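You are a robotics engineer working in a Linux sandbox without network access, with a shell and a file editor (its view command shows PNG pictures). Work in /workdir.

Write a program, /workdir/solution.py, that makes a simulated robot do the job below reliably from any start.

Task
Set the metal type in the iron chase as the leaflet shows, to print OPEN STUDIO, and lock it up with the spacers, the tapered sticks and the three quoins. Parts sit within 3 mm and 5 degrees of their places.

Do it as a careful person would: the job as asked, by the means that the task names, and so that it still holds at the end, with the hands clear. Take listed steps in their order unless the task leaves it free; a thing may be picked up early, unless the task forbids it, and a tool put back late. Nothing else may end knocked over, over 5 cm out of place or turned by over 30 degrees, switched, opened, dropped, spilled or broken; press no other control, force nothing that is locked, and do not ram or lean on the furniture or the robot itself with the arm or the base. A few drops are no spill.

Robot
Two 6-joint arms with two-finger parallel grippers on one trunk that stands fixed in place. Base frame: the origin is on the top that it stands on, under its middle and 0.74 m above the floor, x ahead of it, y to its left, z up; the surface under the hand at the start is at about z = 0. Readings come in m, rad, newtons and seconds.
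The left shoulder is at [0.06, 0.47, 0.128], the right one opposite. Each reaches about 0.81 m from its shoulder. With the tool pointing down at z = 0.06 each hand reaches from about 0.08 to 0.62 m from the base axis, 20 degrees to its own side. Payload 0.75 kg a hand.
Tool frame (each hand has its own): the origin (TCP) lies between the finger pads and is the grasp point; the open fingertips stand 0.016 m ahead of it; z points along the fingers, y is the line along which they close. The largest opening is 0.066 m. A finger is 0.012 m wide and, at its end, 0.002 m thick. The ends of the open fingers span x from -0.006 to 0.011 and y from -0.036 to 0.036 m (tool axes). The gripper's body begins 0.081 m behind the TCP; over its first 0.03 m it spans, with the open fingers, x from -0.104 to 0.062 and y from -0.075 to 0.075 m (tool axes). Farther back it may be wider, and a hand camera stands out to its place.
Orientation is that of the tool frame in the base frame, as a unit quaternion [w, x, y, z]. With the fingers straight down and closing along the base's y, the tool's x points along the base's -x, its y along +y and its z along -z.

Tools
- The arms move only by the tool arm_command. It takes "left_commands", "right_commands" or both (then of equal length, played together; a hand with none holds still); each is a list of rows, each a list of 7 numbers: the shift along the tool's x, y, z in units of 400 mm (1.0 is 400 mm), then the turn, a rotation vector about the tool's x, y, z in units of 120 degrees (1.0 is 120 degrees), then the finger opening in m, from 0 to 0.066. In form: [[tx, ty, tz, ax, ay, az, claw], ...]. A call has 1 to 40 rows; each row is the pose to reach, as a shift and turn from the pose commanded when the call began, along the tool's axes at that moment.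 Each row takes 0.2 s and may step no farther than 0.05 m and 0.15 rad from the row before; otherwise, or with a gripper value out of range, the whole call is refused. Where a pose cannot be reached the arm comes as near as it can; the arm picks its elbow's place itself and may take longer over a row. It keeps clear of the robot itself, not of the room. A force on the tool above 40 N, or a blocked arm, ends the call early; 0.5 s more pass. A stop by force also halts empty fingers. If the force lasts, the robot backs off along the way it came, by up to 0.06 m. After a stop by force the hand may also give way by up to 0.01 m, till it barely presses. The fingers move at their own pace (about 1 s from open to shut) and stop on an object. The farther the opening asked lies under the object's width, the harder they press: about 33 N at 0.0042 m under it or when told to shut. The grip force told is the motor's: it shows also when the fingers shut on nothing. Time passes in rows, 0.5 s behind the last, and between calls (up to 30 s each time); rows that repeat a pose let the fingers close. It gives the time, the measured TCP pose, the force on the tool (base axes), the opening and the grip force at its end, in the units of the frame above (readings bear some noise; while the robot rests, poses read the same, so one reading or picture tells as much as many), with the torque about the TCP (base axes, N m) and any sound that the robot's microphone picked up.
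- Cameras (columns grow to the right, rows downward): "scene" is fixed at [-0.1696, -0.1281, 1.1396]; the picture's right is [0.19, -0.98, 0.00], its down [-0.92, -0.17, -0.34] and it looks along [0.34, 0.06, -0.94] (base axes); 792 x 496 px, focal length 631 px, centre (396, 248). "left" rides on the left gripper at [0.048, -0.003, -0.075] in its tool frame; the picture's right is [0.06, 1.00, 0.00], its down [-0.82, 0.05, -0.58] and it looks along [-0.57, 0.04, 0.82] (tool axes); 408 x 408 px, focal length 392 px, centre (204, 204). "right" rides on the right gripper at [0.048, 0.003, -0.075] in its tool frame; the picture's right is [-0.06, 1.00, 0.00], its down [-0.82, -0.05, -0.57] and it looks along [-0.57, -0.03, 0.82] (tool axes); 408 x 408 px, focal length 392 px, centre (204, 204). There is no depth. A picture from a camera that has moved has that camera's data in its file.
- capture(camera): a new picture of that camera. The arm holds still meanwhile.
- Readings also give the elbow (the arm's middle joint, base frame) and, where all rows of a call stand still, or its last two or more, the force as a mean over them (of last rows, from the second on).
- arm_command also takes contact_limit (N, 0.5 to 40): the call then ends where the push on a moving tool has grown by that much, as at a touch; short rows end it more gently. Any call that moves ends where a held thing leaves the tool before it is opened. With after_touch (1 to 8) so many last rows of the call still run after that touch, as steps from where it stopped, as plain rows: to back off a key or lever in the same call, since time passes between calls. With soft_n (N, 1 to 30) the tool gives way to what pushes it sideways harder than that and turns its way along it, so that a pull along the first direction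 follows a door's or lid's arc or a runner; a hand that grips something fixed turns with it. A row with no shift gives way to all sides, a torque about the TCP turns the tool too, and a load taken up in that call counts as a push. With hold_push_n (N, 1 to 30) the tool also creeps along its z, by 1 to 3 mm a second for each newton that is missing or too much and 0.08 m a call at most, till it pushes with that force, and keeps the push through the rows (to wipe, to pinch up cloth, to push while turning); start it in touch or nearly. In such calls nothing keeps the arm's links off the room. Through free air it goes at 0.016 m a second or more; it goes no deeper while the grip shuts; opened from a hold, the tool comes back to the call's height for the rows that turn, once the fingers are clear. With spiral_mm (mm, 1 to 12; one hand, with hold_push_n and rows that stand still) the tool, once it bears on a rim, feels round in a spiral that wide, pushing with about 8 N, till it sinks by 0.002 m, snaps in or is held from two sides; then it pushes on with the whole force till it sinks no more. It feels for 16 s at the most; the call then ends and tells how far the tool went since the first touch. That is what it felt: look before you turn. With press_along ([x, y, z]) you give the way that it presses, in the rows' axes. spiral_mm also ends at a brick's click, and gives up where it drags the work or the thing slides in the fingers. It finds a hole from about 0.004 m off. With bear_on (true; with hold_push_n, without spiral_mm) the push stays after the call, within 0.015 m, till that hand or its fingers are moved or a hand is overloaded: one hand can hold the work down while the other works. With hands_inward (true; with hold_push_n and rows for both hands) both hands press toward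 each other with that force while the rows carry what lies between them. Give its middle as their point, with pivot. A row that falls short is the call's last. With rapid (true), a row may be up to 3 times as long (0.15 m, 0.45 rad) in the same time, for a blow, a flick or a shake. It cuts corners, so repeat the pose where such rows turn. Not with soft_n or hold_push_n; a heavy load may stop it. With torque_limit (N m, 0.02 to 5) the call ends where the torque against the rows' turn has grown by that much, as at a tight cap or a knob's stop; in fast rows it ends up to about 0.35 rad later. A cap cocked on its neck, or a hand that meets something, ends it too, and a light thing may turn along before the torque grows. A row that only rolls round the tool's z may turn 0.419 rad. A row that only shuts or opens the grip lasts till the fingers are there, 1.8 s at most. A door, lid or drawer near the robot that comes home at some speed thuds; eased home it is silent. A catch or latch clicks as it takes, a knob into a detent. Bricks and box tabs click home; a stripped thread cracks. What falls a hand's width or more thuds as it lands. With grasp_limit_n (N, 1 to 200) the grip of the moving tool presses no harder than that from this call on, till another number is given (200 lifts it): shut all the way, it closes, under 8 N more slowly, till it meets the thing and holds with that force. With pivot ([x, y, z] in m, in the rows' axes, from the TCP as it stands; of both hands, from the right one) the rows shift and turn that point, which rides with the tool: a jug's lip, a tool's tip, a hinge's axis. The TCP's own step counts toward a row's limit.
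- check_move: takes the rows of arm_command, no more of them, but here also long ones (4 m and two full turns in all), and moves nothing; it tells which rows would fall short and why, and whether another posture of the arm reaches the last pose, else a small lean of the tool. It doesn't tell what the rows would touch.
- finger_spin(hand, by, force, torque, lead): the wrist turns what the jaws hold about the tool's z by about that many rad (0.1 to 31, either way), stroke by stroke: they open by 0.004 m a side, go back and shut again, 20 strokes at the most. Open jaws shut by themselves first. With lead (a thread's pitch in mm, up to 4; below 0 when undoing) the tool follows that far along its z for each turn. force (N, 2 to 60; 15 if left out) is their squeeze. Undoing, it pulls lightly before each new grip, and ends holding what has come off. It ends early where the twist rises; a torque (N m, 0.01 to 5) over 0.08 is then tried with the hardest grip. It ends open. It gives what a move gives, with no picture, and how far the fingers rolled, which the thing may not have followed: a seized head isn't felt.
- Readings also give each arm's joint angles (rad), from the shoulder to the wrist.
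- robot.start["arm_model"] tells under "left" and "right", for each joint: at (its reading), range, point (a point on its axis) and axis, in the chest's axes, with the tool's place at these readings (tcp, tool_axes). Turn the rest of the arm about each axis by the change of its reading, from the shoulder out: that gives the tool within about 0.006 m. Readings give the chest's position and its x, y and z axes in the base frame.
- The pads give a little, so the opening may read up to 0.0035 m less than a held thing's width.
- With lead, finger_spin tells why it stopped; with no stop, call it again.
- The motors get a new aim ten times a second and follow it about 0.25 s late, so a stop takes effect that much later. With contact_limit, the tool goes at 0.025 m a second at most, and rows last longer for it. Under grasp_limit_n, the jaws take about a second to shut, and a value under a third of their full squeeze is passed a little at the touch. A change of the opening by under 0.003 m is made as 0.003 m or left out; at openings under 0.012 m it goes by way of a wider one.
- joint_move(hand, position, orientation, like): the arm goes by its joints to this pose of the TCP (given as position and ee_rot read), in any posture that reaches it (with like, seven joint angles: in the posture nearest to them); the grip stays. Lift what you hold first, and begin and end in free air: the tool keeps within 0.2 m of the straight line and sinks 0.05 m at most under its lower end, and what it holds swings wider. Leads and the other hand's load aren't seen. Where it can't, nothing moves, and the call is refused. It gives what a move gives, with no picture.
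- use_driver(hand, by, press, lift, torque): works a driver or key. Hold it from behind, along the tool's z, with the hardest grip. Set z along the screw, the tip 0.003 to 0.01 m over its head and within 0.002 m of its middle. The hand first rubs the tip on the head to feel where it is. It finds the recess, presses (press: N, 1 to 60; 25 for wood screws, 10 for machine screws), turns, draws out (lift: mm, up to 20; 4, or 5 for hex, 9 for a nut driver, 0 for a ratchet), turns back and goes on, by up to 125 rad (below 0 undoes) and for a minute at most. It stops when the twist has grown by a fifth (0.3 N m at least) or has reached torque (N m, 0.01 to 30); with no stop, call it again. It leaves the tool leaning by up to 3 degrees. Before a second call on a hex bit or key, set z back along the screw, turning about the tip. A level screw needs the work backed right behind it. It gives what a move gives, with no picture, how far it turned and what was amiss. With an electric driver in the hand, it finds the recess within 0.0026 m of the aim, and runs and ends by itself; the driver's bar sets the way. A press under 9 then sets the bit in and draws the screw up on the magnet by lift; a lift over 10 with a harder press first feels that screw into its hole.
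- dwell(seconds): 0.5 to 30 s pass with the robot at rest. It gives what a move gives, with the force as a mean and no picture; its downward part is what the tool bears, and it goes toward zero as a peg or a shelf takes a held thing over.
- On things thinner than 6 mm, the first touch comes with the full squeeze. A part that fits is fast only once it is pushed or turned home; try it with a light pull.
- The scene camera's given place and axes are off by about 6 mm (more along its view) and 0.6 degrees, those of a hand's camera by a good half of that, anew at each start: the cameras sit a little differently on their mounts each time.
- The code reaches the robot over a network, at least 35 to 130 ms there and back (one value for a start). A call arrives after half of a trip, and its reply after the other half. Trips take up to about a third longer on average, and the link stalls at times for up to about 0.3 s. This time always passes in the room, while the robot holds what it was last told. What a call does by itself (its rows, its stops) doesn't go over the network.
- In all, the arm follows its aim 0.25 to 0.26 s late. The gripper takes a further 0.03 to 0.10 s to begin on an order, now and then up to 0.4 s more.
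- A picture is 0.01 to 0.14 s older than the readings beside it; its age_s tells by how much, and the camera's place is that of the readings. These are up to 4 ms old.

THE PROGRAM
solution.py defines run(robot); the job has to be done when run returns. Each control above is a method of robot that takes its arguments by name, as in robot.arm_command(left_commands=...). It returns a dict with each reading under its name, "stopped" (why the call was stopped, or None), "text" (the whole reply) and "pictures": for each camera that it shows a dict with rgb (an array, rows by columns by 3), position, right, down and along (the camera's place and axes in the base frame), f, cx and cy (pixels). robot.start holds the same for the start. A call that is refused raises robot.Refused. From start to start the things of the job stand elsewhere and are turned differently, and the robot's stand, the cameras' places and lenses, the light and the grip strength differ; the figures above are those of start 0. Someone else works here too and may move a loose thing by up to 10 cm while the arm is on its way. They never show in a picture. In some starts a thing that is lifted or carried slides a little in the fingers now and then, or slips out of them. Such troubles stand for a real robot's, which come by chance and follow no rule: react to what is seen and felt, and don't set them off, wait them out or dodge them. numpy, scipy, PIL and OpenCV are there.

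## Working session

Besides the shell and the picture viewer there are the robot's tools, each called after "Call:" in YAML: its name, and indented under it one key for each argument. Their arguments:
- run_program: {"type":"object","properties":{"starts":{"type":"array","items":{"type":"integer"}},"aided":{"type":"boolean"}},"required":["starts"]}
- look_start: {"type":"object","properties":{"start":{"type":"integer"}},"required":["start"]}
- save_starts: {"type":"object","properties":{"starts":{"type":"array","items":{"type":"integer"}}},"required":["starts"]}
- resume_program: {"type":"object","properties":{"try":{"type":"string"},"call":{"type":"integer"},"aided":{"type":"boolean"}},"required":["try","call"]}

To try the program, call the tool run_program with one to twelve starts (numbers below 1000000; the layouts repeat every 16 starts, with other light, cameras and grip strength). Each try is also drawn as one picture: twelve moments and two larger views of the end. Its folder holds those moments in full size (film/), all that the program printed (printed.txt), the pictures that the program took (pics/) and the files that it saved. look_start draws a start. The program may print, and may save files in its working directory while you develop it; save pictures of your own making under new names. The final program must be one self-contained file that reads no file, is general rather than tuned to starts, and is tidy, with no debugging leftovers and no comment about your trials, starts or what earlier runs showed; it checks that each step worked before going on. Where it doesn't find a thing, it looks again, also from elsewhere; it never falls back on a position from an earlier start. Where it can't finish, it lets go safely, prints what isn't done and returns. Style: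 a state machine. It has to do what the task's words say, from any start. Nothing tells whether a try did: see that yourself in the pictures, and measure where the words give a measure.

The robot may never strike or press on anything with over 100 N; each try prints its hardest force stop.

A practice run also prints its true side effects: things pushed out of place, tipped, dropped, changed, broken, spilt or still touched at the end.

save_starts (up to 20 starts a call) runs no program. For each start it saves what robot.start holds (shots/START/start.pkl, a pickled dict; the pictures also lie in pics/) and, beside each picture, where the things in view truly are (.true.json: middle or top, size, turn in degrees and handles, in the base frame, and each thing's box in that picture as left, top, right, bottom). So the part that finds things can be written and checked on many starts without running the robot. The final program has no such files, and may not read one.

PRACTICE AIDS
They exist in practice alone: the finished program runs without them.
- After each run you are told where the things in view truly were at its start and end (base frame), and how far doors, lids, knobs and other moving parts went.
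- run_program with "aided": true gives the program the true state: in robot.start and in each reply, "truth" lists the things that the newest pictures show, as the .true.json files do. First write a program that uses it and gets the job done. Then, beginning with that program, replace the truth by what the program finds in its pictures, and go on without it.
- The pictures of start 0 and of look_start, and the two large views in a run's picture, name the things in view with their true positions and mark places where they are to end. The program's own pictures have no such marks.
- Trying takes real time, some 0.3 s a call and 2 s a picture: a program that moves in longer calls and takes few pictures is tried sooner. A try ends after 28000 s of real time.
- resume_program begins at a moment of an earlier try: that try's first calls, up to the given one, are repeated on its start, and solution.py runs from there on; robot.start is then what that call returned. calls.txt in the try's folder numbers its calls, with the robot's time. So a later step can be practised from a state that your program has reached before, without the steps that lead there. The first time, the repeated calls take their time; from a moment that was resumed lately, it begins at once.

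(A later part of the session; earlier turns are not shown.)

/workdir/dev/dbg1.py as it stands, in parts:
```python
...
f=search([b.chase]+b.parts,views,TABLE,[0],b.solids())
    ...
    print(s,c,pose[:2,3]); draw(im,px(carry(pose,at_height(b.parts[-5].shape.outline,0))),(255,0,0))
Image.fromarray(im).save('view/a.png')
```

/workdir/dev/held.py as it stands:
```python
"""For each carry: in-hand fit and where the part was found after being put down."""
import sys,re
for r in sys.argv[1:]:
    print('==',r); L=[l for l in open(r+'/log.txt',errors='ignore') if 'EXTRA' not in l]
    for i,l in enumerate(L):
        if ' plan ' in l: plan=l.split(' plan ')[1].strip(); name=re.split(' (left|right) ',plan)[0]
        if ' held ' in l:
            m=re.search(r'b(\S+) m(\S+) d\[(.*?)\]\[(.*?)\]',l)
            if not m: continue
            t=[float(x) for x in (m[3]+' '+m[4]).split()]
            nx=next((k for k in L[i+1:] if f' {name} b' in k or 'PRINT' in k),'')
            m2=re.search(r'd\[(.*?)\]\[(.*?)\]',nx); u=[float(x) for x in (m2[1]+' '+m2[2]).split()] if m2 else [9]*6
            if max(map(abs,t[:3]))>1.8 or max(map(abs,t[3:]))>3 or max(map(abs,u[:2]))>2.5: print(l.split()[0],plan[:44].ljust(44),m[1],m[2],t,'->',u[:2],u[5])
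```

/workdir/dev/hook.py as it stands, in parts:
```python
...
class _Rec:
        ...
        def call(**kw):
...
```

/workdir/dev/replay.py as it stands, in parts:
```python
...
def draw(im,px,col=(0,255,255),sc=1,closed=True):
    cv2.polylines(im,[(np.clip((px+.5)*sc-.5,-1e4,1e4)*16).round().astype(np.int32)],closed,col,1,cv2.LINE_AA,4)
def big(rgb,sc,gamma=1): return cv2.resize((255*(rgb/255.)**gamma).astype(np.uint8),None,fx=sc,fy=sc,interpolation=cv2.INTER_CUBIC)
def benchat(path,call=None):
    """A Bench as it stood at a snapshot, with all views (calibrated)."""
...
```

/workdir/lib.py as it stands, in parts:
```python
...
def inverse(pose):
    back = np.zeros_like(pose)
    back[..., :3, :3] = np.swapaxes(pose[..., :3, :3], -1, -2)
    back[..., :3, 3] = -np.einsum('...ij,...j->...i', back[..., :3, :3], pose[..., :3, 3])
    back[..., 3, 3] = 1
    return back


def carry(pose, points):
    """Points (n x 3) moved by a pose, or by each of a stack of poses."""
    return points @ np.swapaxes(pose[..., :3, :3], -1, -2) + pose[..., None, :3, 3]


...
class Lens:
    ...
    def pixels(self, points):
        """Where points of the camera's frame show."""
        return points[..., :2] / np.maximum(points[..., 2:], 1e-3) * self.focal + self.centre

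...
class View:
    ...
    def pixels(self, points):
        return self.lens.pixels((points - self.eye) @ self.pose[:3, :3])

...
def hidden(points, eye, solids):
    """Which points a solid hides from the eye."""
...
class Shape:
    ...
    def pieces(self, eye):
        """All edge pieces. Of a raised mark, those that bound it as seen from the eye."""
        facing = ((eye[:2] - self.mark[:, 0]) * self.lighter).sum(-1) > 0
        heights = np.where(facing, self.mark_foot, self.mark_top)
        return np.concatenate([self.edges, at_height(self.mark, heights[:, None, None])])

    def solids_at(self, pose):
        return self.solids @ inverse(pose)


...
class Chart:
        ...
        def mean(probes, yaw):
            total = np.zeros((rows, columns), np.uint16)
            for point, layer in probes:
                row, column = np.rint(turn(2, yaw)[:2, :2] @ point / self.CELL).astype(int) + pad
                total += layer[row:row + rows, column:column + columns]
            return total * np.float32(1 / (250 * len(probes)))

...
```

Call:
run_program:
  starts: [5,6,7,9,10,11,12,13,14,15,8,3]

```text
start 5: the program ran to its end; ended at 1552 s after 799 calls; force stops 0; side effects: none; picture: runs/019_start5/film.png
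truly, at the start (base frame, m): iron chase middle [0.301, -0.032, 0.012], turned -86.0 degrees; short spacer bar middle [0.155, -0.203, 0.008], turned 16.0 degrees; long spacer bar middle [0.34, -0.21, 0.008], turned -16.0 degrees; star block middle [0.068, 0.091, 0.012], turned 153.0 degrees; letter n block middle [0.333, 0.479, 0.012], turned 6.0 degrees; letter e block middle [0.226, 0.295, 0.012], turned -129.0 degrees; letter p block middle [0.202, 0.368, 0.012], turned 84.0 degrees; letter o block middle [0.436, 0.148, 0.012], turned 80.0 degrees; star block middle [0.137, 0.065, 0.012], turned -59.0 degrees; letter o block middle [0.385, 0.292, 0.012], turned -143.0 degrees; letter i block middle [0.117, 0.236, 0.012], turned 18.0 degrees; letter d block middle [0.46, 0.283, 0.012], turned -106.0 degrees; letter u block middle [0.359, 0.138, 0.012], turned 168.0 degrees; letter t block middle [0.507, 0.389, 0.012], turned 5.0 degrees; letter s block middle [0.143, 0.122, 0.012], turned -86.0 degrees; thin spacer strip middle [0.298, -0.299, 0.008], turned 22.0 degrees
truly, at the end (base frame, m): iron chase middle [0.301, -0.032, 0.012], turned -86.0 degrees; short spacer bar middle [0.316, 0.065, 0.016], turned -86.0 degrees; long spacer bar middle [0.368, -0.015, 0.016], turned 94.0 degrees; star block middle [0.343, -0.081, 0.02], turned 94.0 degrees; letter n block middle [0.336, 0.021, 0.02], turned -86.0 degrees; letter e block middle [0.338, -0.005, 0.02], turned -86.0 degrees; letter p block middle [0.339, -0.029, 0.02], turned -86.0 degrees; letter o block middle [0.284, 0.04, 0.02], turned 94.0 degrees; star block middle [0.334, 0.047, 0.02], turned 94.0 degrees; letter o block middle [0.341, -0.056, 0.02], turned -86.0 degrees; letter i block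 middle [0.286, 0.018, 0.02], turned 94.0 degrees; letter d block middle [0.287, -0.003, 0.02], turned -86.0 degrees; letter u block middle [0.289, -0.031, 0.02], turned -86.0 degrees; letter t block middle [0.291, -0.058, 0.02], turned -86.0 degrees; letter s block middle [0.293, -0.083, 0.02], turned -86.0 degrees; thin spacer strip middle [0.314, -0.019, 0.016], turned 94.0 degrees
missing ['chase', 'star block']
real 1261 s, cpu 134 s, done 20

start 6: the program ran to its end; ended at 1041 s after 538 calls; force stops 0; side effects: none; picture: runs/019_start6/film.png
truly, at the start (base frame, m): iron chase middle [0.28, -0.005, 0.012], turned -91.0 degrees; short spacer bar middle [0.141, -0.256, 0.008], turned -90.0 degrees; long spacer bar middle [0.339, -0.206, 0.008], turned 2.0 degrees; star block middle [0.186, 0.27, 0.012], turned -88.0 degrees; letter n block middle [0.516, 0.186, 0.012], turned -42.0 degrees; letter e block middle [0.361, 0.403, 0.012], turned 51.0 degrees; letter p block middle [0.433, 0.275, 0.012], turned -10.0 degrees; letter o block middle [0.141, -0.054, 0.012], turned -99.0 degrees; star block middle [0.198, 0.321, 0.012], turned -138.0 degrees; letter o block middle [0.067, 0.093, 0.012], turned 2.0 degrees; letter i block middle [0.115, 0.322, 0.012], turned 147.0 degrees; letter d block middle [0.349, 0.224, 0.012], turned 39.0 degrees; letter u block middle [0.231, 0.177, 0.012], turned 40.0 degrees; letter t block middle [0.453, 0.114, 0.012], turned 20.0 degrees; letter s block middle [0.275, 0.303, 0.012], turned 133.0 degrees; thin spacer strip middle [0.448, -0.195, 0.008], turned -79.0 degrees
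truly, at the end (base frame, m): iron chase middle [0.28, -0.005, 0.012], turned -91.0 degrees; short spacer bar middle [0.304, 0.091, 0.016], turned -91.0 degrees; long spacer bar middle [0.348, 0.007, 0.016], turned 89.0 degrees; star block middle [0.318, -0.057, 0.02], turned -91.0 degrees; letter n block middle [0.32, 0.045, 0.02], turned 89.0 degrees; letter e block middle [0.319, 0.019, 0.02], turned -91.0 degrees; letter p block middle [0.319, -0.005, 0.02], turned -91.0 degrees; letter o block middle [0.318, -0.032, 0.02], turned -91.0 degrees; star block middle [0.32, 0.071, 0.02], turned -91.0 degrees; letter o block middle [0.27, 0.068, 0.02], turned 89.0 degrees; letter i block middle [0.193, 0.142, 0.008], turned -22.0 degrees; letter d block middle [0.349, 0.224, 0.012], turned 39.0 degrees; letter u block middle [0.231, 0.177, 0.012], turned 40.0 degrees; letter t block middle [0.453, 0.114, 0.012], turned 20.0 degrees; letter s block middle [0.275, 0.303, 0.012], turned 133.0 degrees; thin spacer strip middle [0.294, 0.008, 0.016], turned -91.0 degrees
Trouble: the O block could not be lifted.
Trouble: the left hand was stopped on its way: stopped in row 8 (left hand): the held thing left the tool; the commanded pose is now the measured one.
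not found: I block
real 1018 s, cpu 110 s, done 10

start 7: the program ran to its end; ended at 1498 s after 772 calls; force stops 0; side effects: none; picture: runs/019_start7/film.png
truly, at the start (base frame, m): iron chase middle [0.334, -0.015, 0.012], turned -9.0 degrees; short spacer bar middle [0.224, -0.496, 0.008], turned -97.0 degrees; long spacer bar middle [0.203, -0.19, 0.008], turned 165.0 degrees; star block middle [0.122, 0.148, 0.012], turned -109.0 degrees; letter n block middle [0.263, 0.44, 0.012], turned 10.0 degrees; letter e block middle [0.149, 0.072, 0.012], turned 67.0 degrees; letter p block middle [0.424, 0.357, 0.012], turned 0.0 degrees; letter o block middle [0.012, 0.146, 0.012], turned -70.0 degrees; star block middle [0.265, 0.374, 0.012], turned 140.0 degrees; letter o block middle [0.122, 0.351, 0.012], turned -71.0 degrees; letter i block middle [0.343, 0.381, 0.012], turned 128.0 degrees; letter d block middle [0.466, 0.295, 0.012], turned -86.0 degrees; letter u block middle [0.18, 0.25, 0.012], turned -171.0 degrees; letter t block middle [0.399, 0.14, 0.012], turned 135.0 degrees; letter s block middle [0.414, 0.223, 0.012], turned 24.0 degrees; thin spacer strip middle [0.265, -0.273, 0.008], turned -18.0 degrees
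truly, at the end (base frame, m): iron chase middle [0.334, -0.015, 0.012], turned -9.0 degrees; short spacer bar middle [0.243, 0.023, 0.016], turned -9.0 degrees; long spacer bar middle [0.332, 0.055, 0.016], turned -9.0 degrees; star block middle [0.391, 0.015, 0.02], turned -9.0 degrees; letter n block middle [0.29, 0.032, 0.02], turned 171.0 degrees; letter e block middle [0.316, 0.027, 0.02], turned -9.0 degrees; letter p block middle [0.34, 0.023, 0.02], turned -9.0 degrees; letter o block middle [0.366, 0.019, 0.02], turned 171.0 degrees; star block middle [0.265, 0.036, 0.02], turned -9.0 degrees; letter o block middle [0.26, -0.014, 0.02], turned 171.0 degrees; letter i block middle [0.282, -0.018, 0.02], turned -9.0 degrees; letter d block middle [0.303, -0.021, 0.02], turned -9.0 degrees; letter u block middle [0.33, -0.026, 0.02], turned -9.0 degrees; letter t block middle [0.356, -0.03, 0.02], turned -9.0 degrees; letter s block middle [0.382, -0.034, 0.02], turned -9.0 degrees; thin spacer strip middle [0.323, 0.001, 0.016], turned 171.0 degrees
Trouble: the red quoin does not go home.
Trouble: the red quoin does not go home.
Trouble: the blue quoin does not go home.
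real 1241 s, cpu 129 s, done 20

start 9: the program did not end by itself; ended at 110 s after 67 calls; force stops 0; side effects: none; picture: runs/019_start9/film.png
truly, at the start (base frame, m): iron chase middle [0.232, -0.071, 0.012], turned -5.0 degrees; short spacer bar middle [0.396, -0.362, 0.008], turned 178.0 degrees; long spacer bar middle [0.09, -0.269, 0.008], turned 96.0 degrees; star block middle [0.391, 0.178, 0.012], turned -146.0 degrees; letter n block middle [0.142, 0.093, 0.012], turned -158.0 degrees; letter e block middle [0.305, 0.292, 0.012], turned -50.0 degrees; letter p block middle [0.438, 0.341, 0.012], turned -92.0 degrees; letter o block middle [0.223, 0.383, 0.012], turned 98.0 degrees; star block middle [0.087, 0.141, 0.012], turned -21.0 degrees; letter o block middle [0.279, 0.225, 0.012], turned 88.0 degrees; letter i block middle [0.456, 0.11, 0.012], turned 40.0 degrees; letter d block middle [0.225, 0.121, 0.012], turned 134.0 degrees; letter u block middle [0.333, 0.396, 0.012], turned 60.0 degrees; letter t block middle [0.32, 0.147, 0.012], turned -50.0 degrees; letter s block middle [0.457, 0.224, 0.012], turned -107.0 degrees; thin spacer strip middle [0.203, -0.243, 0.008], turned -143.0 degrees
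truly, at the end (base frame, m): iron chase middle [0.232, -0.071, 0.012], turned -5.0 degrees; short spacer bar middle [0.396, -0.362, 0.008], turned 178.0 degrees; long spacer bar middle [0.09, -0.269, 0.008], turned 96.0 degrees; star block middle [0.391, 0.178, 0.012], turned -146.0 degrees; letter n block middle [0.142, 0.093, 0.012], turned -158.0 degrees; letter e block middle [0.305, 0.292, 0.012], turned -50.0 degrees; letter p block middle [0.438, 0.341, 0.012], turned -92.0 degrees; letter o block middle [0.223, 0.383, 0.012], turned 98.0 degrees; star block middle [0.087, 0.141, 0.012], turned -21.0 degrees; letter o block middle [0.279, 0.225, 0.012], turned 88.0 degrees; letter i block middle [0.456, 0.11, 0.012], turned 40.0 degrees; letter d block middle [0.225, 0.121, 0.012], turned 134.0 degrees; letter u block middle [0.333, 0.396, 0.012], turned 60.0 degrees; letter t block middle [0.32, 0.147, 0.012], turned -50.0 degrees; letter s block middle [0.457, 0.224, 0.012], turned -107.0 degrees; thin spacer strip middle [0.203, -0.243, 0.008], turned -143.0 degrees

start 10: the program ran to its end; ended at 1614 s after 854 calls; force stops 0; side effects: none; picture: runs/019_start10/film.png
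truly, at the start (base frame, m): iron chase middle [0.285, -0.02, 0.012], turned -90.0 degrees; short spacer bar middle [0.407, -0.193, 0.008], turned 86.0 degrees; long spacer bar middle [0.427, -0.054, 0.008], turned 95.0 degrees; star block middle [0.143, 0.122, 0.012], turned 54.0 degrees; letter n block middle [0.45, 0.131, 0.012], turned -88.0 degrees; letter e block middle [0.076, 0.239, 0.012], turned 47.0 degrees; letter p block middle [0.18, 0.346, 0.012], turned 41.0 degrees; letter o block middle [0.087, -0.024, 0.012], turned 102.0 degrees; star block middle [0.303, 0.375, 0.012], turned -120.0 degrees; letter o block middle [0.307, 0.437, 0.012], turned 96.0 degrees; letter i block middle [0.369, 0.172, 0.012], turned -125.0 degrees; letter d block middle [0.589, 0.283, 0.012], turned -103.0 degrees; letter u block middle [0.038, 0.32, 0.012], turned -8.0 degrees; letter t block middle [0.215, 0.164, 0.012], turned -175.0 degrees; letter s block middle [0.37, 0.253, 0.012], turned 134.0 degrees; thin spacer strip middle [0.061, -0.132, 0.008], turned -142.0 degrees
truly, at the end (base frame, m): iron chase middle [0.285, -0.02, 0.012], turned -90.0 degrees; short spacer bar middle [0.307, 0.076, 0.016], turned 90.0 degrees; long spacer bar middle [0.353, -0.007, 0.016], turned -90.0 degrees; star block middle [0.324, -0.071, 0.02], turned 90.0 degrees; letter n block middle [0.324, 0.031, 0.02], turned 90.0 degrees; letter e block middle [0.324, 0.004, 0.02], turned -90.0 degrees; letter p block middle [0.324, -0.019, 0.02], turned -90.0 degrees; letter o block middle [0.324, -0.046, 0.02], turned -90.0 degrees; star block middle [0.324, 0.057, 0.02], turned -90.0 degrees; letter o block middle [0.274, 0.053, 0.02], turned -90.0 degrees; letter i block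 middle [0.274, 0.031, 0.02], turned -90.0 degrees; letter d block middle [0.274, 0.01, 0.02], turned -90.0 degrees; letter u block middle [0.274, -0.017, 0.02], turned -90.0 degrees; letter t block middle [0.274, -0.044, 0.02], turned -90.0 degrees; letter s block middle [0.274, -0.07, 0.02], turned -90.0 degrees; thin spacer strip middle [0.299, -0.007, 0.016], turned -90.0 degrees
missing ['D block']
Trouble: the I block does not go home.
Trouble: the I block does not go home.
Trouble: the I block does not go home.
Trouble: the I block does not go home.
real 1273 s, cpu 124 s, done 20

start 11: the program did not end by itself; ended at 101 s after 64 calls; force stops 0; side effects: none; picture: runs/019_start11/film.png
truly, at the start (base frame, m): iron chase middle [0.203, -0.047, 0.012], turned 67.0 degrees; short spacer bar middle [0.241, -0.409, 0.008], turned -141.0 degrees; long spacer bar middle [0.502, -0.375, 0.008], turned 72.0 degrees; star block middle [0.083, 0.136, 0.012], turned 2.0 degrees; letter n block middle [0.38, 0.396, 0.012], turned -30.0 degrees; letter e block middle [0.251, 0.303, 0.012], turned 125.0 degrees; letter p block middle [0.387, 0.157, 0.012], turned 46.0 degrees; letter o block middle [0.304, 0.152, 0.012], turned -176.0 degrees; star block middle [0.044, 0.297, 0.012], turned 64.0 degrees; letter o block middle [0.142, 0.167, 0.012], turned -168.0 degrees; letter i block middle [0.223, 0.156, 0.012], turned -54.0 degrees; letter d block middle [0.464, 0.126, 0.012], turned 159.0 degrees; letter u block middle [0.361, 0.227, 0.012], turned 54.0 degrees; letter t block middle [0.401, 0.091, 0.012], turned 136.0 degrees; letter s block middle [0.159, 0.323, 0.012], turned -157.0 degrees; thin spacer strip middle [0.179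, -0.278, 0.008], turned -123.0 degrees
truly, at the end (base frame, m): iron chase middle [0.203, -0.047, 0.012], turned 67.0 degrees; short spacer bar middle [0.241, -0.409, 0.008], turned -141.0 degrees; long spacer bar middle [0.502, -0.375, 0.008], turned 72.0 degrees; star block middle [0.083, 0.136, 0.012], turned 2.0 degrees; letter n block middle [0.38, 0.396, 0.012], turned -30.0 degrees; letter e block middle [0.251, 0.303, 0.012], turned 125.0 degrees; letter p block middle [0.387, 0.157, 0.012], turned 46.0 degrees; letter o block middle [0.304, 0.152, 0.012], turned -176.0 degrees; star block middle [0.044, 0.297, 0.012], turned 64.0 degrees; letter o block middle [0.142, 0.167, 0.012], turned -168.0 degrees; letter i block middle [0.223, 0.156, 0.012], turned -54.0 degrees; letter d block middle [0.464, 0.126, 0.012], turned 159.0 degrees; letter u block middle [0.361, 0.227, 0.012], turned 54.0 degrees; letter t block middle [0.401, 0.091, 0.012], turned 136.0 degrees; letter s block middle [0.159, 0.323, 0.012], turned -157.0 degrees; thin spacer strip middle [0.179, -0.278, 0.008], turned -123.0 degrees

start 12: the program ran to its end; ended at 933 s after 515 calls; force stops 0; side effects: none; picture: runs/019_start12/film.png
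truly, at the start (base frame, m): iron chase middle [0.284, -0.003, 0.012], turned -90.0 degrees; short spacer bar middle [0.365, -0.207, 0.008], turned -94.0 degrees; long spacer bar middle [0.093, -0.18, 0.008], turned -162.0 degrees; star block middle [0.419, 0.365, 0.012], turned 10.0 degrees; letter n block middle [0.076, 0.106, 0.012], turned -118.0 degrees; letter e block middle [0.282, 0.172, 0.012], turned -134.0 degrees; letter p block middle [0.363, 0.231, 0.012], turned -64.0 degrees; letter o block middle [0.193, 0.174, 0.012], turned -35.0 degrees; star block middle [0.482, 0.248, 0.012], turned 49.0 degrees; letter o block middle [0.276, 0.292, 0.012], turned -146.0 degrees; letter i block middle [0.203, 0.328, 0.012], turned -37.0 degrees; letter d block middle [0.417, 0.041, 0.012], turned 45.0 degrees; letter u block middle [0.155, -0.07, 0.012], turned -88.0 degrees; letter t block middle [0.435, 0.169, 0.012], turned 55.0 degrees; thin spacer strip middle [0.232, -0.264, 0.008], turned 6.0 degrees; long tapered stick middle [0.25, -0.329, 0.008], turned -4.0 degrees
truly, at the end (base frame, m): iron chase middle [0.284, -0.003, 0.012], turned -90.0 degrees; short spacer bar middle [0.306, 0.093, 0.016], turned -90.0 degrees; long spacer bar middle [0.352, 0.01, 0.016], turned -90.0 degrees; star block middle [0.323, 0.074, 0.02], turned 90.0 degrees; letter n block middle [0.323, 0.048, 0.02], turned -90.0 degrees; letter e block middle [0.323, 0.021, 0.02], turned -90.0 degrees; letter p block middle [0.323, -0.002, 0.02], turned -90.0 degrees; letter o block middle [0.272, 0.07, 0.02], turned 90.0 degrees; star block middle [0.323, -0.054, 0.02], turned -90.0 degrees; letter o block middle [0.323, -0.029, 0.02], turned -90.0 degrees; letter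 i block middle [0.272, 0.048, 0.02], turned -90.0 degrees; letter d block middle [0.417, 0.041, 0.012], turned 45.0 degrees; letter u block middle [0.155, -0.07, 0.012], turned -88.0 degrees; letter t block middle [0.435, 0.169, 0.012], turned 55.0 degrees; letter s block middle [0.259, 0.401, 0.012], turned -7.0 degrees; thin spacer strip middle [0.298, 0.01, 0.016], turned 90.0 degrees
Trouble: the left hand was stopped on its way: stopped in row 6 (left hand): the held thing left the tool; the commanded pose is now the measured one.
Trouble: the I block does not go home.
Trouble: the I block does not go home.
Trouble: the I block does not go home.
Trouble: the I block does not go home.
Trouble: the I block does not go home.
Trouble: the I block does not go home.
Trouble: the I block does not go home.
real 924 s, cpu 80 s, done 10

start 13: the program ran to its end; ended at 1582 s after 804 calls; force stops 0; side effects: none; picture: runs/019_start13/film.png
truly, at the start (base frame, m): iron chase middle [0.279, -0.025, 0.012], turned -90.0 degrees; short spacer bar middle [0.432, -0.219, 0.008], turned 88.0 degrees; long spacer bar middle [0.232, -0.227, 0.008], turned 20.0 degrees; star block middle [0.153, 0.111, 0.012], turned -18.0 degrees; letter n block middle [0.315, 0.159, 0.012], turned 117.0 degrees; letter e block middle [0.466, 0.072, 0.012], turned 78.0 degrees; letter p block middle [0.494, 0.21, 0.012], turned 94.0 degrees; letter o block middle [0.123, -0.01, 0.012], turned -68.0 degrees; star block middle [0.164, 0.176, 0.012], turned 166.0 degrees; letter o block middle [0.037, 0.289, 0.012], turned -107.0 degrees; letter i block middle [0.382, 0.443, 0.012], turned 136.0 degrees; letter d block middle [0.406, -0.04, 0.012], turned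 -91.0 degrees; letter u block middle [0.248, 0.278, 0.012], turned -130.0 degrees; letter t block middle [0.244, 0.196, 0.012], turned 170.0 degrees; letter s block middle [0.316, 0.425, 0.012], turned 102.0 degrees; thin spacer strip middle [0.263, -0.283, 0.008], turned -2.0 degrees
truly, at the end (base frame, m): iron chase middle [0.279, -0.025, 0.012], turned -90.0 degrees; short spacer bar middle [0.302, 0.071, 0.016], turned 90.0 degrees; long spacer bar middle [0.347, -0.012, 0.016], turned 90.0 degrees; star block middle [0.317, -0.077, 0.02], turned 90.0 degrees; letter n block middle [0.318, 0.026, 0.02], turned -90.0 degrees; letter e block middle [0.318, -0.001, 0.02], turned -90.0 degrees; letter p block middle [0.318, -0.025, 0.02], turned -90.0 degrees; letter o block middle [0.268, 0.048, 0.02], turned 90.0 degrees; star block middle [0.318, 0.052, 0.02], turned -90.0 degrees; letter o block middle [0.317, -0.051, 0.02], turned 90.0 degrees; letter i block middle [0.268, 0.026, 0.02], turned -90.0 degrees; letter d block middle [0.268, 0.005, 0.02], turned -90.0 degrees; letter u block middle [0.267, -0.022, 0.02], turned -90.0 degrees; letter t block middle [0.267, -0.049, 0.02], turned -90.0 degrees; letter s block middle [0.267, -0.075, 0.02], turned -90.0 degrees; thin spacer strip middle [0.293, -0.012, 0.016], turned 90.0 degrees
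missing ['thin strip']
real 1267 s, cpu 139 s, done 20

start 14: the program ran to its end; ended at 1455 s after 746 calls; force stops 0; side effects: none; picture: runs/019_start14/film.png
truly, at the start (base frame, m): iron chase middle [0.285, -0.07, 0.012], turned -90.0 degrees; short spacer bar middle [0.072, -0.13, 0.008], turned -58.0 degrees; long spacer bar middle [0.323, -0.266, 0.008], turned -159.0 degrees; star block middle [0.141, 0.328, 0.012], turned -148.0 degrees; letter n block middle [0.306, 0.412, 0.012], turned -129.0 degrees; letter e block middle [0.447, -0.071, 0.012], turned 69.0 degrees; letter p block middle [0.113, 0.03, 0.012], turned 7.0 degrees; letter o block middle [0.057, 0.333, 0.012], turned 13.0 degrees; star block middle [0.391, 0.218, 0.012], turned 97.0 degrees; letter o block middle [0.303, 0.308, 0.012], turned -128.0 degrees; letter i block middle [0.386, 0.126, 0.012], turned -114.0 degrees; letter d block middle [0.208, 0.247, 0.012], turned 60.0 degrees; letter u block middle [0.403, 0.304, 0.012], turned -31.0 degrees; letter t block middle [0.42, 0.08, 0.012], turned 95.0 degrees; letter s block middle [0.098, 0.128, 0.012], turned -19.0 degrees; thin spacer strip middle [0.537, -0.395, 0.008], turned -70.0 degrees
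truly, at the end (base frame, m): iron chase middle [0.285, -0.07, 0.012], turned -90.0 degrees; short spacer bar middle [0.307, 0.026, 0.016], turned 90.0 degrees; long spacer bar middle [0.353, -0.057, 0.016], turned -90.0 degrees; star block middle [0.324, 0.007, 0.02], turned -90.0 degrees; letter n block middle [0.324, -0.019, 0.02], turned -90.0 degrees; letter e block middle [0.324, -0.046, 0.02], turned -90.0 degrees; letter p block middle [0.324, -0.069, 0.02], turned -90.0 degrees; letter o block middle [0.324, -0.096, 0.02], turned 90.0 degrees; star block middle [0.324, -0.122, 0.02], turned -90.0 degrees; letter o block middle [0.273, 0.003, 0.02], turned -90.0 degrees; letter i block middle [0.273, -0.019, 0.02], turned -90.0 degrees; letter d block middle [0.274, -0.04, 0.02], turned -90.0 degrees; letter u block middle [0.273, -0.067, 0.02], turned -90.0 degrees; letter t block middle [0.273, -0.095, 0.02], turned -90.0 degrees; letter s block middle [0.273, -0.12, 0.02], turned -90.0 degrees; thin spacer strip middle [0.299, -0.057, 0.016], turned 90.0 degrees
real 1208 s, cpu 120 s, done 20

start 15: the program ran to its end; ended at 1529 s after 770 calls; force stops 0; side effects: none; picture: runs/019_start15/film.png
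truly, at the start (base frame, m): iron chase middle [0.286, -0.012, 0.012], turned -91.0 degrees; short spacer bar middle [0.447, -0.05, 0.008], turned -180.0 degrees; long spacer bar middle [0.136, -0.248, 0.008], turned 7.0 degrees; star block middle [0.318, 0.227, 0.012], turned -18.0 degrees; letter n block middle [0.299, 0.302, 0.012], turned 133.0 degrees; letter e block middle [0.416, 0.359, 0.012], turned -72.0 degrees; letter p block middle [0.2, 0.149, 0.012], turned 112.0 degrees; letter o block middle [0.42, 0.097, 0.012], turned 86.0 degrees; star block middle [0.039, 0.084, 0.012], turned 83.0 degrees; letter o block middle [0.235, 0.22, 0.012], turned 77.0 degrees; letter i block middle [0.106, 0.303, 0.012], turned -95.0 degrees; letter d block middle [0.101, 0.027, 0.012], turned 124.0 degrees; letter u block middle [0.348, 0.382, 0.012], turned 165.0 degrees; letter t block middle [0.177, 0.29, 0.012], turned -24.0 degrees; letter s block middle [0.39, 0.3, 0.012], turned -125.0 degrees; thin spacer strip middle [0.349, -0.227, 0.008], turned -95.0 degrees
truly, at the end (base frame, m): iron chase middle [0.286, -0.012, 0.012], turned -91.0 degrees; short spacer bar middle [0.309, 0.084, 0.016], turned -91.0 degrees; long spacer bar middle [0.354, 0.0, 0.016], turned 89.0 degrees; star block middle [0.325, 0.064, 0.02], turned 89.0 degrees; letter n block middle [0.325, 0.039, 0.02], turned 89.0 degrees; letter e block middle [0.324, 0.012, 0.02], turned -91.0 degrees; letter p block middle [0.324, -0.012, 0.02], turned -91.0 degrees; letter o block middle [0.275, 0.061, 0.02], turned -91.0 degrees; star block middle [0.324, -0.064, 0.02], turned -91.0 degrees; letter o block middle [0.324, -0.038, 0.02], turned 89.0 degrees; letter i block middle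 [0.275, 0.039, 0.02], turned -91.0 degrees; letter d block middle [0.274, 0.018, 0.02], turned -91.0 degrees; letter u block middle [0.274, -0.009, 0.02], turned -91.0 degrees; letter t block middle [0.274, -0.036, 0.02], turned -91.0 degrees; letter s block middle [0.274, -0.062, 0.02], turned -91.0 degrees; thin spacer strip middle [0.299, 0.001, 0.016], turned -91.0 degrees
missing ['star block']
real 1246 s, cpu 133 s, done 20

start 8: the program ran to its end; ended at 1080 s after 567 calls; force stops 0; side effects: forme s12 is still touched; picture: runs/019_start8/film.png
truly, at the start (base frame, m): iron chase middle [0.293, -0.05, 0.012], turned -89.0 degrees; short spacer bar middle [0.11, -0.085, 0.008], turned 37.0 degrees; long spacer bar middle [0.423, -0.37, 0.008], turned 133.0 degrees; star block middle [0.488, 0.346, 0.012], turned 56.0 degrees; letter n block middle [0.252, 0.282, 0.012], turned -160.0 degrees; letter e block middle [0.173, 0.363, 0.012], turned -39.0 degrees; letter p block middle [0.304, 0.211, 0.012], turned -139.0 degrees; letter o block middle [0.131, 0.117, 0.012], turned -85.0 degrees; star block middle [0.375, 0.113, 0.012], turned -24.0 degrees; letter o block middle [0.24, 0.134, 0.012], turned 18.0 degrees; letter i block middle [0.413, 0.193, 0.012], turned 162.0 degrees; letter d block middle [0.429, -0.044, 0.012], turned 180.0 degrees; letter u block middle [0.536, 0.173, 0.012], turned -123.0 degrees; letter t block middle [0.049, 0.204, 0.012], turned 1.0 degrees; letter s block middle [0.472, 0.162, 0.012], turned 154.0 degrees; thin spacer strip middle [0.214, -0.24, 0.008], turned 163.0 degrees
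truly, at the end (base frame, m): iron chase middle [0.293, -0.05, 0.012], turned -89.0 degrees; short spacer bar middle [0.313, 0.046, 0.016], turned 91.0 degrees; long spacer bar middle [0.361, -0.036, 0.016], turned -89.0 degrees; star block middle [0.332, -0.101, 0.02], turned 91.0 degrees; letter n block middle [0.331, 0.001, 0.02], turned -89.0 degrees; letter e block middle [0.331, -0.025, 0.02], turned -89.0 degrees; letter p block middle [0.331, -0.049, 0.02], turned -89.0 degrees; letter o block middle [0.28, 0.023, 0.02], turned 91.0 degrees; star block middle [0.33, 0.027, 0.02], turned 91.0 degrees; letter o block middle [0.332, -0.076, 0.02], turned 91.0 degrees; letter i block middle [0.28, 0.001, 0.02], turned 91.0 degrees; letter d block middle [0.281, -0.02, 0.02], turned -89.0 degrees; letter u block middle [0.281, -0.048, 0.02], turned -89.0 degrees; letter t block middle [0.282, -0.075, 0.02], turned -89.0 degrees; letter s block middle [0.28, -0.117, 0.033], turned -89.0 degrees; thin spacer strip middle [0.306, -0.037, 0.016], turned -89.0 degrees
Trouble: the chase is not where it was.
Trouble: the S block met something on its way down: None.
Trouble: a pose is out of reach.
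Trouble: a pose is out of reach.
Trouble: a pose is out of reach.
Trouble: a pose is out of reach.
Trouble: a pose is out of reach.
Trouble: a pose is out of reach.
real 993 s, cpu 87 s, done 14

start 3: the program ran to its end; ended at 1477 s after 813 calls; force stops 0; side effects: none; picture: runs/019_start3/film.png
truly, at the start (base frame, m): iron chase middle [0.294, -0.013, 0.012], turned -89.0 degrees; short spacer bar middle [0.173, -0.252, 0.008], turned -112.0 degrees; long spacer bar middle [0.077, -0.08, 0.008], turned -89.0 degrees; star block middle [0.045, 0.275, 0.012], turned 101.0 degrees; letter n block middle [0.16, 0.244, 0.012], turned -67.0 degrees; letter e block middle [0.344, 0.299, 0.012], turned -13.0 degrees; letter p block middle [0.115, 0.068, 0.012], turned 14.0 degrees; letter o block middle [0.354, 0.433, 0.012], turned 84.0 degrees; star block middle [0.418, 0.302, 0.012], turned 127.0 degrees; letter o block middle [0.241, 0.208, 0.012], turned 128.0 degrees; letter i block middle [0.422, 0.126, 0.012], turned 56.0 degrees; letter d block middle [0.39, 0.185, 0.012], turned -110.0 degrees; letter u block middle [0.32, 0.168, 0.012], turned 117.0 degrees; letter t block middle [0.149, -0.051, 0.012], turned -162.0 degrees; letter s block middle [0.274, 0.367, 0.012], turned 166.0 degrees; thin spacer strip middle [0.487, -0.207, 0.008], turned -92.0 degrees
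truly, at the end (base frame, m): iron chase middle [0.294, -0.013, 0.012], turned -89.0 degrees; short spacer bar middle [0.314, 0.083, 0.016], turned -89.0 degrees; long spacer bar middle [0.362, 0.0, 0.016], turned -89.0 degrees; star block middle [0.331, 0.064, 0.02], turned -89.0 degrees; letter n block middle [0.332, 0.038, 0.02], turned 91.0 degrees; letter e block middle [0.332, 0.012, 0.02], turned -89.0 degrees; letter p block middle [0.332, -0.012, 0.02], turned -89.0 degrees; letter o block middle [0.281, 0.06, 0.02], turned 91.0 degrees; star block middle [0.333, -0.064, 0.02], turned 91.0 degrees; letter o block middle [0.333, -0.039, 0.02], turned 91.0 degrees; letter i block middle [0.282, 0.038, 0.02], turned 91.0 degrees; letter d block middle [0.282, 0.017, 0.02], turned -89.0 degrees; letter u block middle [0.282, -0.011, 0.02], turned -89.0 degrees; letter t block middle [0.283, -0.038, 0.02], turned -89.0 degrees; letter s block middle [0.283, -0.063, 0.02], turned -89.0 degrees; thin spacer strip middle [0.307, 0.0, 0.016], turned -89.0 degrees
Trouble: the D block could not be lifted.
Trouble: the long stick met something on its way down: None.
real 1272 s, cpu 153 s, done 20
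```

```bash
cd /workdir; cat runs/019_start9/printed.txt | tail -20; tail -3 runs/019_start9/calls.txt; cat runs/019_start11/printed.txt | tail; tail -3 runs/019_start11/calls.txt; ls runs/019_start9; free -m; nproc
```

```text
65 106.9 s capture
66 110.0 s arm_command
67 110.1 s capture
62 98.2 s capture
63 100.7 s arm_command
64 100.7 s capture
calls.txt
film
film.png
log.txt
pics
printed.txt
solution.py
               total        used        free      shared  buff/cache   available
Mem:            3984         378        2998          13         842        3606
Swap:              0           0           0
2
```

```bash
cd /workdir && python3 dev/held.py runs/019_start{3,5,6,7,8,10,12,13,14,15} | cut -c1-150; grep -a "LOST\|STOPPED" runs/019_start*/log.txt | cut -c1-130
```

```text
== runs/019_start3
125 long spacer right cost2.5 w17 lean20         0.90 nan [0.1, -0.0, -0.4, -0.6, 0.2, 0.1] -> [-2.7, -0.4] -0.0
255 P block left cost0.7 w42 lean0               0.44 0.66 [0.0, 1.8, 0.4, 4.4, -0.2, 0.8] -> [-0.2, -0.2] -0.5
278 O block left cost0.9 w42 lean10              0.32 0.58 [-0.0, -1.9, 1.3, -0.7, -0.1, 0.1] -> [0.4, 0.1] -0.1
448 D block left cost0.7 w42 lean0               0.66 0.55 [-0.0, -0.0, 2.0, 2.4, -0.1, 0.0] -> [-0.9, 0.1] -0.2
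516 T block right cost0.7 w42 lean0              0.81 0.50 [0.5, -0.7, -3.8, -1.4, 0.2, -0.5] -> [-1.0, 0.4] -0.6
662 long stick right cost2.8 w21 lean10          0.94 nan [-0.2, -0.9, -2.9, -0.4, -0.1, -0.2] -> [9, 9] 9
671 long stick right cost2.8 w21 lean10          0.88 nan [-0.1, -1.8, -4.9, -5.5, -0.1, -0.2] -> [0.9, -0.0] -0.3
757 red quoin left cost1.4 w36 lean10            0.97 nan [2.0, 0.2, -1.2, -0.0, 1.4, 0.0] -> [0.9, -0.2] 0.3
== runs/019_start5
781 blue quoin right cost2.9 w36 lean30          0.94 nan [0.5, 0.0, 0.8, 0.0, -0.2, 0.1] -> [-1.3, 3.7] -1.0
== runs/019_start6
236 P block left cost0.6 w42 lean0               0.24 0.58 [0.1, 0.4, 2.0, 3.1, 0.3, -0.3] -> [-1.0, 0.7] 0.8
== runs/019_start7
263 O block left cost0.8 w42 lean0               0.52 0.59 [-0.0, 0.5, 1.9, 1.5, -0.1, -0.4] -> [-1.0, 0.5] -0.6
355 O block left cost1.5 w42 lean10              0.80 0.67 [-0.1, 0.2, 2.4, -0.8, 0.0, -0.3] -> [-0.8, 0.1] -0.1
== runs/019_start8
82 short spacer left cost0.7 w17 lean0          0.90 nan [-0.1, -0.1, 0.1, 0.0, -0.4, 0.3] -> [9, 9] 9
200 N block left cost0.6 w42 lean0               0.44 0.72 [-0.0, -1.5, 0.2, -3.9, 0.1, 0.0] -> [1.2, -0.5] -0.2
561 S block left cost3.6 w25 lean30              0.90 0.65 [-0.5, -0.1, 1.1, -0.0, 2.8, -0.3] -> [9, 9] 9
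== runs/019_start10
232 N block left cost1.3 w30 lean10              0.87 0.59 [0.3, 0.1, 0.4, -0.0, -0.2, 0.1] -> [4.2, 0.6] -0.2
342 O block left cost2.1 w29 lean20              0.86 0.62 [-1.2, 0.0, -2.1, 0.0, 3.5, -0.2] -> [2.3, 0.4] -0.2
454 O block left cost0.6 w29 lean0               0.81 0.56 [0.1, -0.1, 0.1, -0.0, -0.7, -0.0] -> [3.6, 1.2] -1.1
570 D block left cost0.9 w42 lean0               0.71 0.53 [-0.0, -0.1, 2.6, 1.5, 0.2, 0.3] -> [1.3, 0.6] -0.8
== runs/019_start12
270 P block left cost0.9 w24 lean0               0.55 0.42 [0.3, -0.2, 0.9, 0.1, 0.4, -0.3] -> [3.6, 0.0] 0.3
== runs/019_start13
276 P block left cost0.9 w42 lean0               0.66 0.78 [0.1, 2.5, 0.9, 6.1, 0.1, -0.0] -> [2.2, 0.3] 0.1
303 O block left cost1.0 w42 lean10              0.62 0.84 [-0.0, 2.3, 3.1, 4.2, -0.1, -0.3] -> [-0.8, -4.7] -0.2
563 T block left cost0.8 w42 lean0               0.62 0.53 [0.2, 0.2, -0.6, 0.9, 0.2, -0.3] -> [3.4, 0.5] -0.4
== runs/019_start14
254 P block right cost0.9 w42 lean10             0.88 0.70 [0.2, -0.3, 1.9, 0.8, 0.0, 0.2] -> [-2.7, 0.8] 0.2
304 O block left cost4.3 w29 lean10 stage[150. - 0.58 0.74 [-1.7, 0.1, 0.6, -0.1, 3.9, -0.4] -> [-1.3, -0.8] -0.2
490 D block left cost0.6 w42 lean0               0.42 0.66 [0.1, -0.1, 0.1, 0.7, 0.3, 0.5] -> [3.8, 1.6] 0.7
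585 S block left cost1.7 w42 lean20              0.40 0.79 [0.4, -0.7, 1.0, 1.8, -0.5, -0.9] -> [3.2, -0.8] -0.3
== runs/019_start15
190 star block left cost0.6 w22 lean0            0.76 0.71 [-0.1, 0.2, 0.2, -0.2, 0.3, -0.0] -> [4.6, -0.4] -0.4
292 P block left cost0.9 w24 lean0               0.73 0.51 [0.3, 0.2, 2.6, 0.2, 1.4, -0.0] -> [2.6, 1.2] 0.6
365 star block left cost4.5 w22 lean30           0.96 0.89 [1.6, -0.3, -0.5, 0.1, -4.7, -0.1] -> [-0.1, 0.3] -0.1
505 D block left cost1.4 w27 lean10              0.94 0.75 [-0.1, -0.2, 0.1, 0.3, 0.0, 0.0] -> [0.4, 2.9] -0.1
runs/019_start12/log.txt:252 STOPPED stopped in row 6 (left hand): the held thing left the tool; the commanded pose is now the mea
runs/019_start12/log.txt:253 LOST P block [326.6  33.4  60.8]
runs/019_start3/log.txt:69 LOST short spacer [ 176.1 -247.7   -0. ]
runs/019_start3/log.txt:427 STOPPED stopped in row 5 (left hand): the held thing left the tool; the commanded pose is now the meas
runs/019_start3/log.txt:428 LOST D block [390.4 188.9  57.8]
runs/019_start5/log.txt:354 LOST star block [65.2 90.1  0. ]
runs/019_start6/log.txt:296 STOPPED stopped in row 5 (right hand): the held thing left the tool; the commanded pose is now the mea
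runs/019_start6/log.txt:297 LOST O block [139.3 -51.6  58.5]
runs/019_start6/log.txt:461 STOPPED stopped in row 8 (left hand): the held thing left the tool; the commanded pose is now the meas
runs/019_start6/log.txt:462 LOST I block [234.1  74.7  59.2]
runs/019_start7/log.txt:506 LOST S block [418.9 222.7  -0. ]
```

```bash
cd /workdir && dmesg 2>/dev/null | tail -3; cat /sys/fs/cgroup/memory.events 2>/dev/null; grep -a -A30 "plan I block" runs/019_start12/log.txt | cut -c1-140; echo; grep -a -A16 "plan I block" runs/019_start10/log.txt | cut -c1-140
```

```text
424 plan I block left cost0.8 w42 lean0 
426 I block b0.82 m0.97 d[-0.1  0.2  0. ][ 0.  -0.   0.1] sd0.10 0.9867
429 grip l miss[0.3 0.3 0.7] F[ 3.  -0.6  6.2] w41.3 0.042
432 held b0.66 m0.94 d[-0.  -0.2 -0.3][2.  0.  0.1] sd1.00 l miss[ 0.9 -0.8  3.1] F[-5.2 10.3 -2.5] w41.3
432 chase b0.78 mnan d[ 0.  -0.2 -0. ][-0.  -0.   0.1] sd0.70
432 room 3.5
433 over l miss[ 0.8 -0.1  0.8] F[ 1.7 -0.9  2.4] w41.3
434 down l miss[ 1.  -0.3 -0.2] F[ 0.2 -0.6  7.3] w41.3
435 slid l miss[ 2.   2.6 -0.6] F[ 3.3 -9.8 -0.7] w41.3
439 chase b0.83 mnan d[ 0.2  0.1 -0. ][-0.  0.  0.] sd0.25
439 I block b0.89 m0.98 d[-0.8 -0.1  0. ][-0.   0.  -0.2] sd0.12 0.9827
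439 offset mean[8.2 1.9] max[8.2 2. ]
445 push 0 left cost1.7 lean20 face[12.2 -1.6  3.5] way[12.7  1.8]
450 behind l miss[0.8 0.1 0. ] F[-0.2 -1.6  3.2] w0.0
451 pushed l miss[5.3 0.3 2.2] F[-5.4 11.   0.3] w0.0 0.3344
455 chase b0.91 mnan d[-0.4  0.2 -0. ][ 0.   0.  -0.1] sd0.42
455 I block b0.99 m0.98 d[0.3 1.7 0. ][-0.   0.  -1.9] sd0.11 0.9709
455 offset mean[0.3 1.8] max[0.6 2.6]
455 push 1 left cost1.4 lean14 face[6.4 0.8 1.6] way[0.8 6.6]
458 behind l miss[-0.5  0.4 -0.5] F[ 1.  -3.1  4.3] w0.0
459 pushed l miss[ 3.   5.6 -2. ] F[  6.3 -18.3  -0.7] w0.0 0.6256
463 chase b0.67 mnan d[-0. -2.  0.][-0.  -0.   0.4] sd0.69
463 I block b0.65 m0.96 d[0.2 2.1 0. ][ 0.  -0.   1.8] sd0.12 0.9751
463 offset mean[-0.2  1.8] max[-0.2  1.9]
463 push 1 left cost1.3 lean14 face[ 6.1 -0.2  1.5] way[-0.2  6.3]
465 behind l miss[-0.2  0.1 -0.6] F[ 1.2 -2.6  3.3] w0.0
466 pushed l miss[ 5.4  8.9 -3.7] F[  6.  -20.1  -1.5] w0.0 2.411
470 chase b0.86 mnan d[ 0.1 -0.7 -0. ][-0.  -0.  -0.1] sd0.58
470 I block b0.65 m0.96 d[ 0.  1. -0.][0.  0.  0.1] sd0.12 0.9778
470 offset mean[-0.1  2.4] max[-0.   2.5]
470 push 1 left cost1.3 lean14 face[6.7 0.  1.7] way[0.  6.9]

479 plan I block left cost0.9 w15 lean0 
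482 I block b0.75 m0.96 d[0.1 0.1 0. ][0.  0.  0.1] sd0.11 0.9978
485 grip l miss[ 1.2 -1.2  2.3] F[ 1.  -0.7  6.4] w14.4 0.015
488 held b0.64 m0.73 d[-0.   0.1 -0.2][-0.   0.3 -0.1] sd0.50 l miss[1.3 1.7 1.6] F[-3.7  9.  -1.7] w14.4
488 chase bnan mnan d[ 0.6 -0.  -0. ][ 0.  -0.   0.1] sd1.80
488 room 3.164
491 over l miss[0.4 0.  1.3] F[-1.4  2.6 -1. ] w14.4
492 down l miss[ 0.7 -0.2  0.9] F[ 0.9 -0.2  2.8] w14.4
493 slid l miss[1.8 1.4 1.4] F[-4.8 10.5 -1. ] w14.4
497 chase b0.93 m0.97 d[ 0.6 -0.1 -0. ][-0.  -0.  -0.2] sd0.28
497 I block b0.99 m0.98 d[-0.2  1.3  0. ][-0.  0.  0.] sd0.12 0.97
497 offset mean[-0.2 14.3] max[-0.2 14.3]
497 push 1 left cost1.4 lean14 face[18.3 -0.2  4.6] way[-0.  18.8]
500 behind l miss[ 0.1 -0.2  0.7] F[ 0.2 -0.9  2.6] w0.0
501 pushed l miss[ 3.2  6.  -1.9] F[  5.7 -19.8  -1.7] w0.0 1.068
505 chase b0.77 mnan d[-0.1 -2.1 -0. ][-0.  -0.   0.3] sd0.68
505 I block b0.62 m0.96 d[ 0.2  2.3 -0. ][ 0.   0.  -0.2] sd0.12 0.9692
```

```bash
cd /workdir && cat dev/dbg1.py; cat > dev/show.py <<'E'
"""show.py RUN call [call...]: pictures with the fits made on them."""
from dev.replay import *
b,views,d=benchat('runs/'+sys.argv[1]); byname={p.name:p for p in [b.chase]+b.parts}; ims=[]
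sc=2 if len(sys.argv)>3 else 3
for n in map(int,sys.argv[2:]):
    v=min(views,key=lambda v:abs(v.n-n)); im=big(v.rgb,sc,0.7)
    for m,k,(pose,body,mark),prior in d['fits']:
        if m==v.n:
            if k=='held': k=[f[1] for f in d['fits'] if f[0]<m and f[1] not in('held','chase')][-1]
            s=byname[k].shape; pieces=s.pieces(carry(inverse(pose),v.eye[None])[0])
            ok=~hidden(carry(pose,pieces.mean(1)),v.eye,s.solids_at(pose))
            for e in pieces[ok]: draw(im,v.pixels(carry(pose,e)),(0,255,255) if k=='chase' else (0,255,0),sc,False)
    cv2.putText(im,str(v.n),(5,20),0,0.7,(255,255,255),2); ims.append(im)
while len(ims)%2 and len(ims)>1: ims.append(ims[0]*0)
cv2.imwrite('view/a.png',(np.vstack([np.hstack(ims[k:k+2]) for k in range(0,len(ims),2)]))[...,::-1])
E
PYTHONPATH=. python3 dev/show.py 019_start12 439 455 463 470
```

```text
import sys; sys.path.insert(0,'/workdir/dev'); sys.path.insert(0,'/workdir')
import lib; lib.note=lambda *a:None
from replay import *
from PIL import Image
path=sys.argv[1]
arms,views,d=loadcal(path); views=views[:28]
b=Bench(arms[0].robot); b.arms=arms; b.room.set_leaflet(find_leaflet(views)[0])
f=search([b.chase]+b.parts,views,TABLE,[0],b.solids())
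im=mosaic(views,0.016)
def px(P): return np.c_[(0.6-P[:,1])/MM,(0.72-P[:,0])/MM]
for p in [b.chase]+b.parts:
    if p.pose is not None: draw(im,px(carry(p.pose,at_height(p.shape.outline,0))),(0,255,0))
    else: print('missing',p.name)
for s,pose,c in f['short stick']:
    print(s,c,pose[:2,3]); draw(im,px(carry(pose,at_height(b.parts[-5].shape.outline,0))),(255,0,0))
Image.fromarray(im).save('view/a.png')Traceback (most recent call last):
  File "/workdir/dev/show.py", line 2, in <module>
    from dev.replay import *
  File "/workdir/dev/replay.py", line 4, in <module>
    from lib import *
  File "/workdir/lib.py", line 11, in <module>
    import cv2
ModuleNotFoundError: No module named 'cv2'
```

View /workdir/view/a.png

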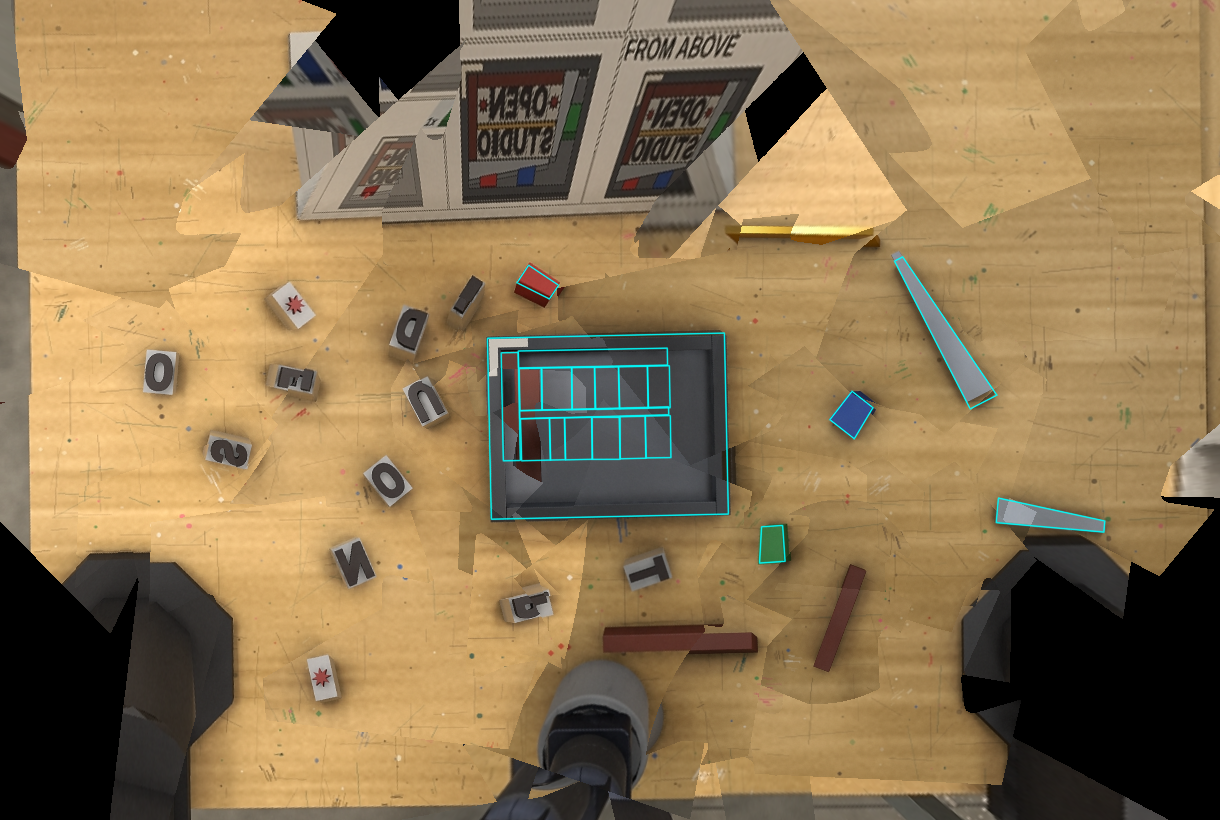

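```bash
cd /workdir && mv dev/show.py show.py && python3 show.py 019_start12 439 455 463 470
```

```text
(no output)
```

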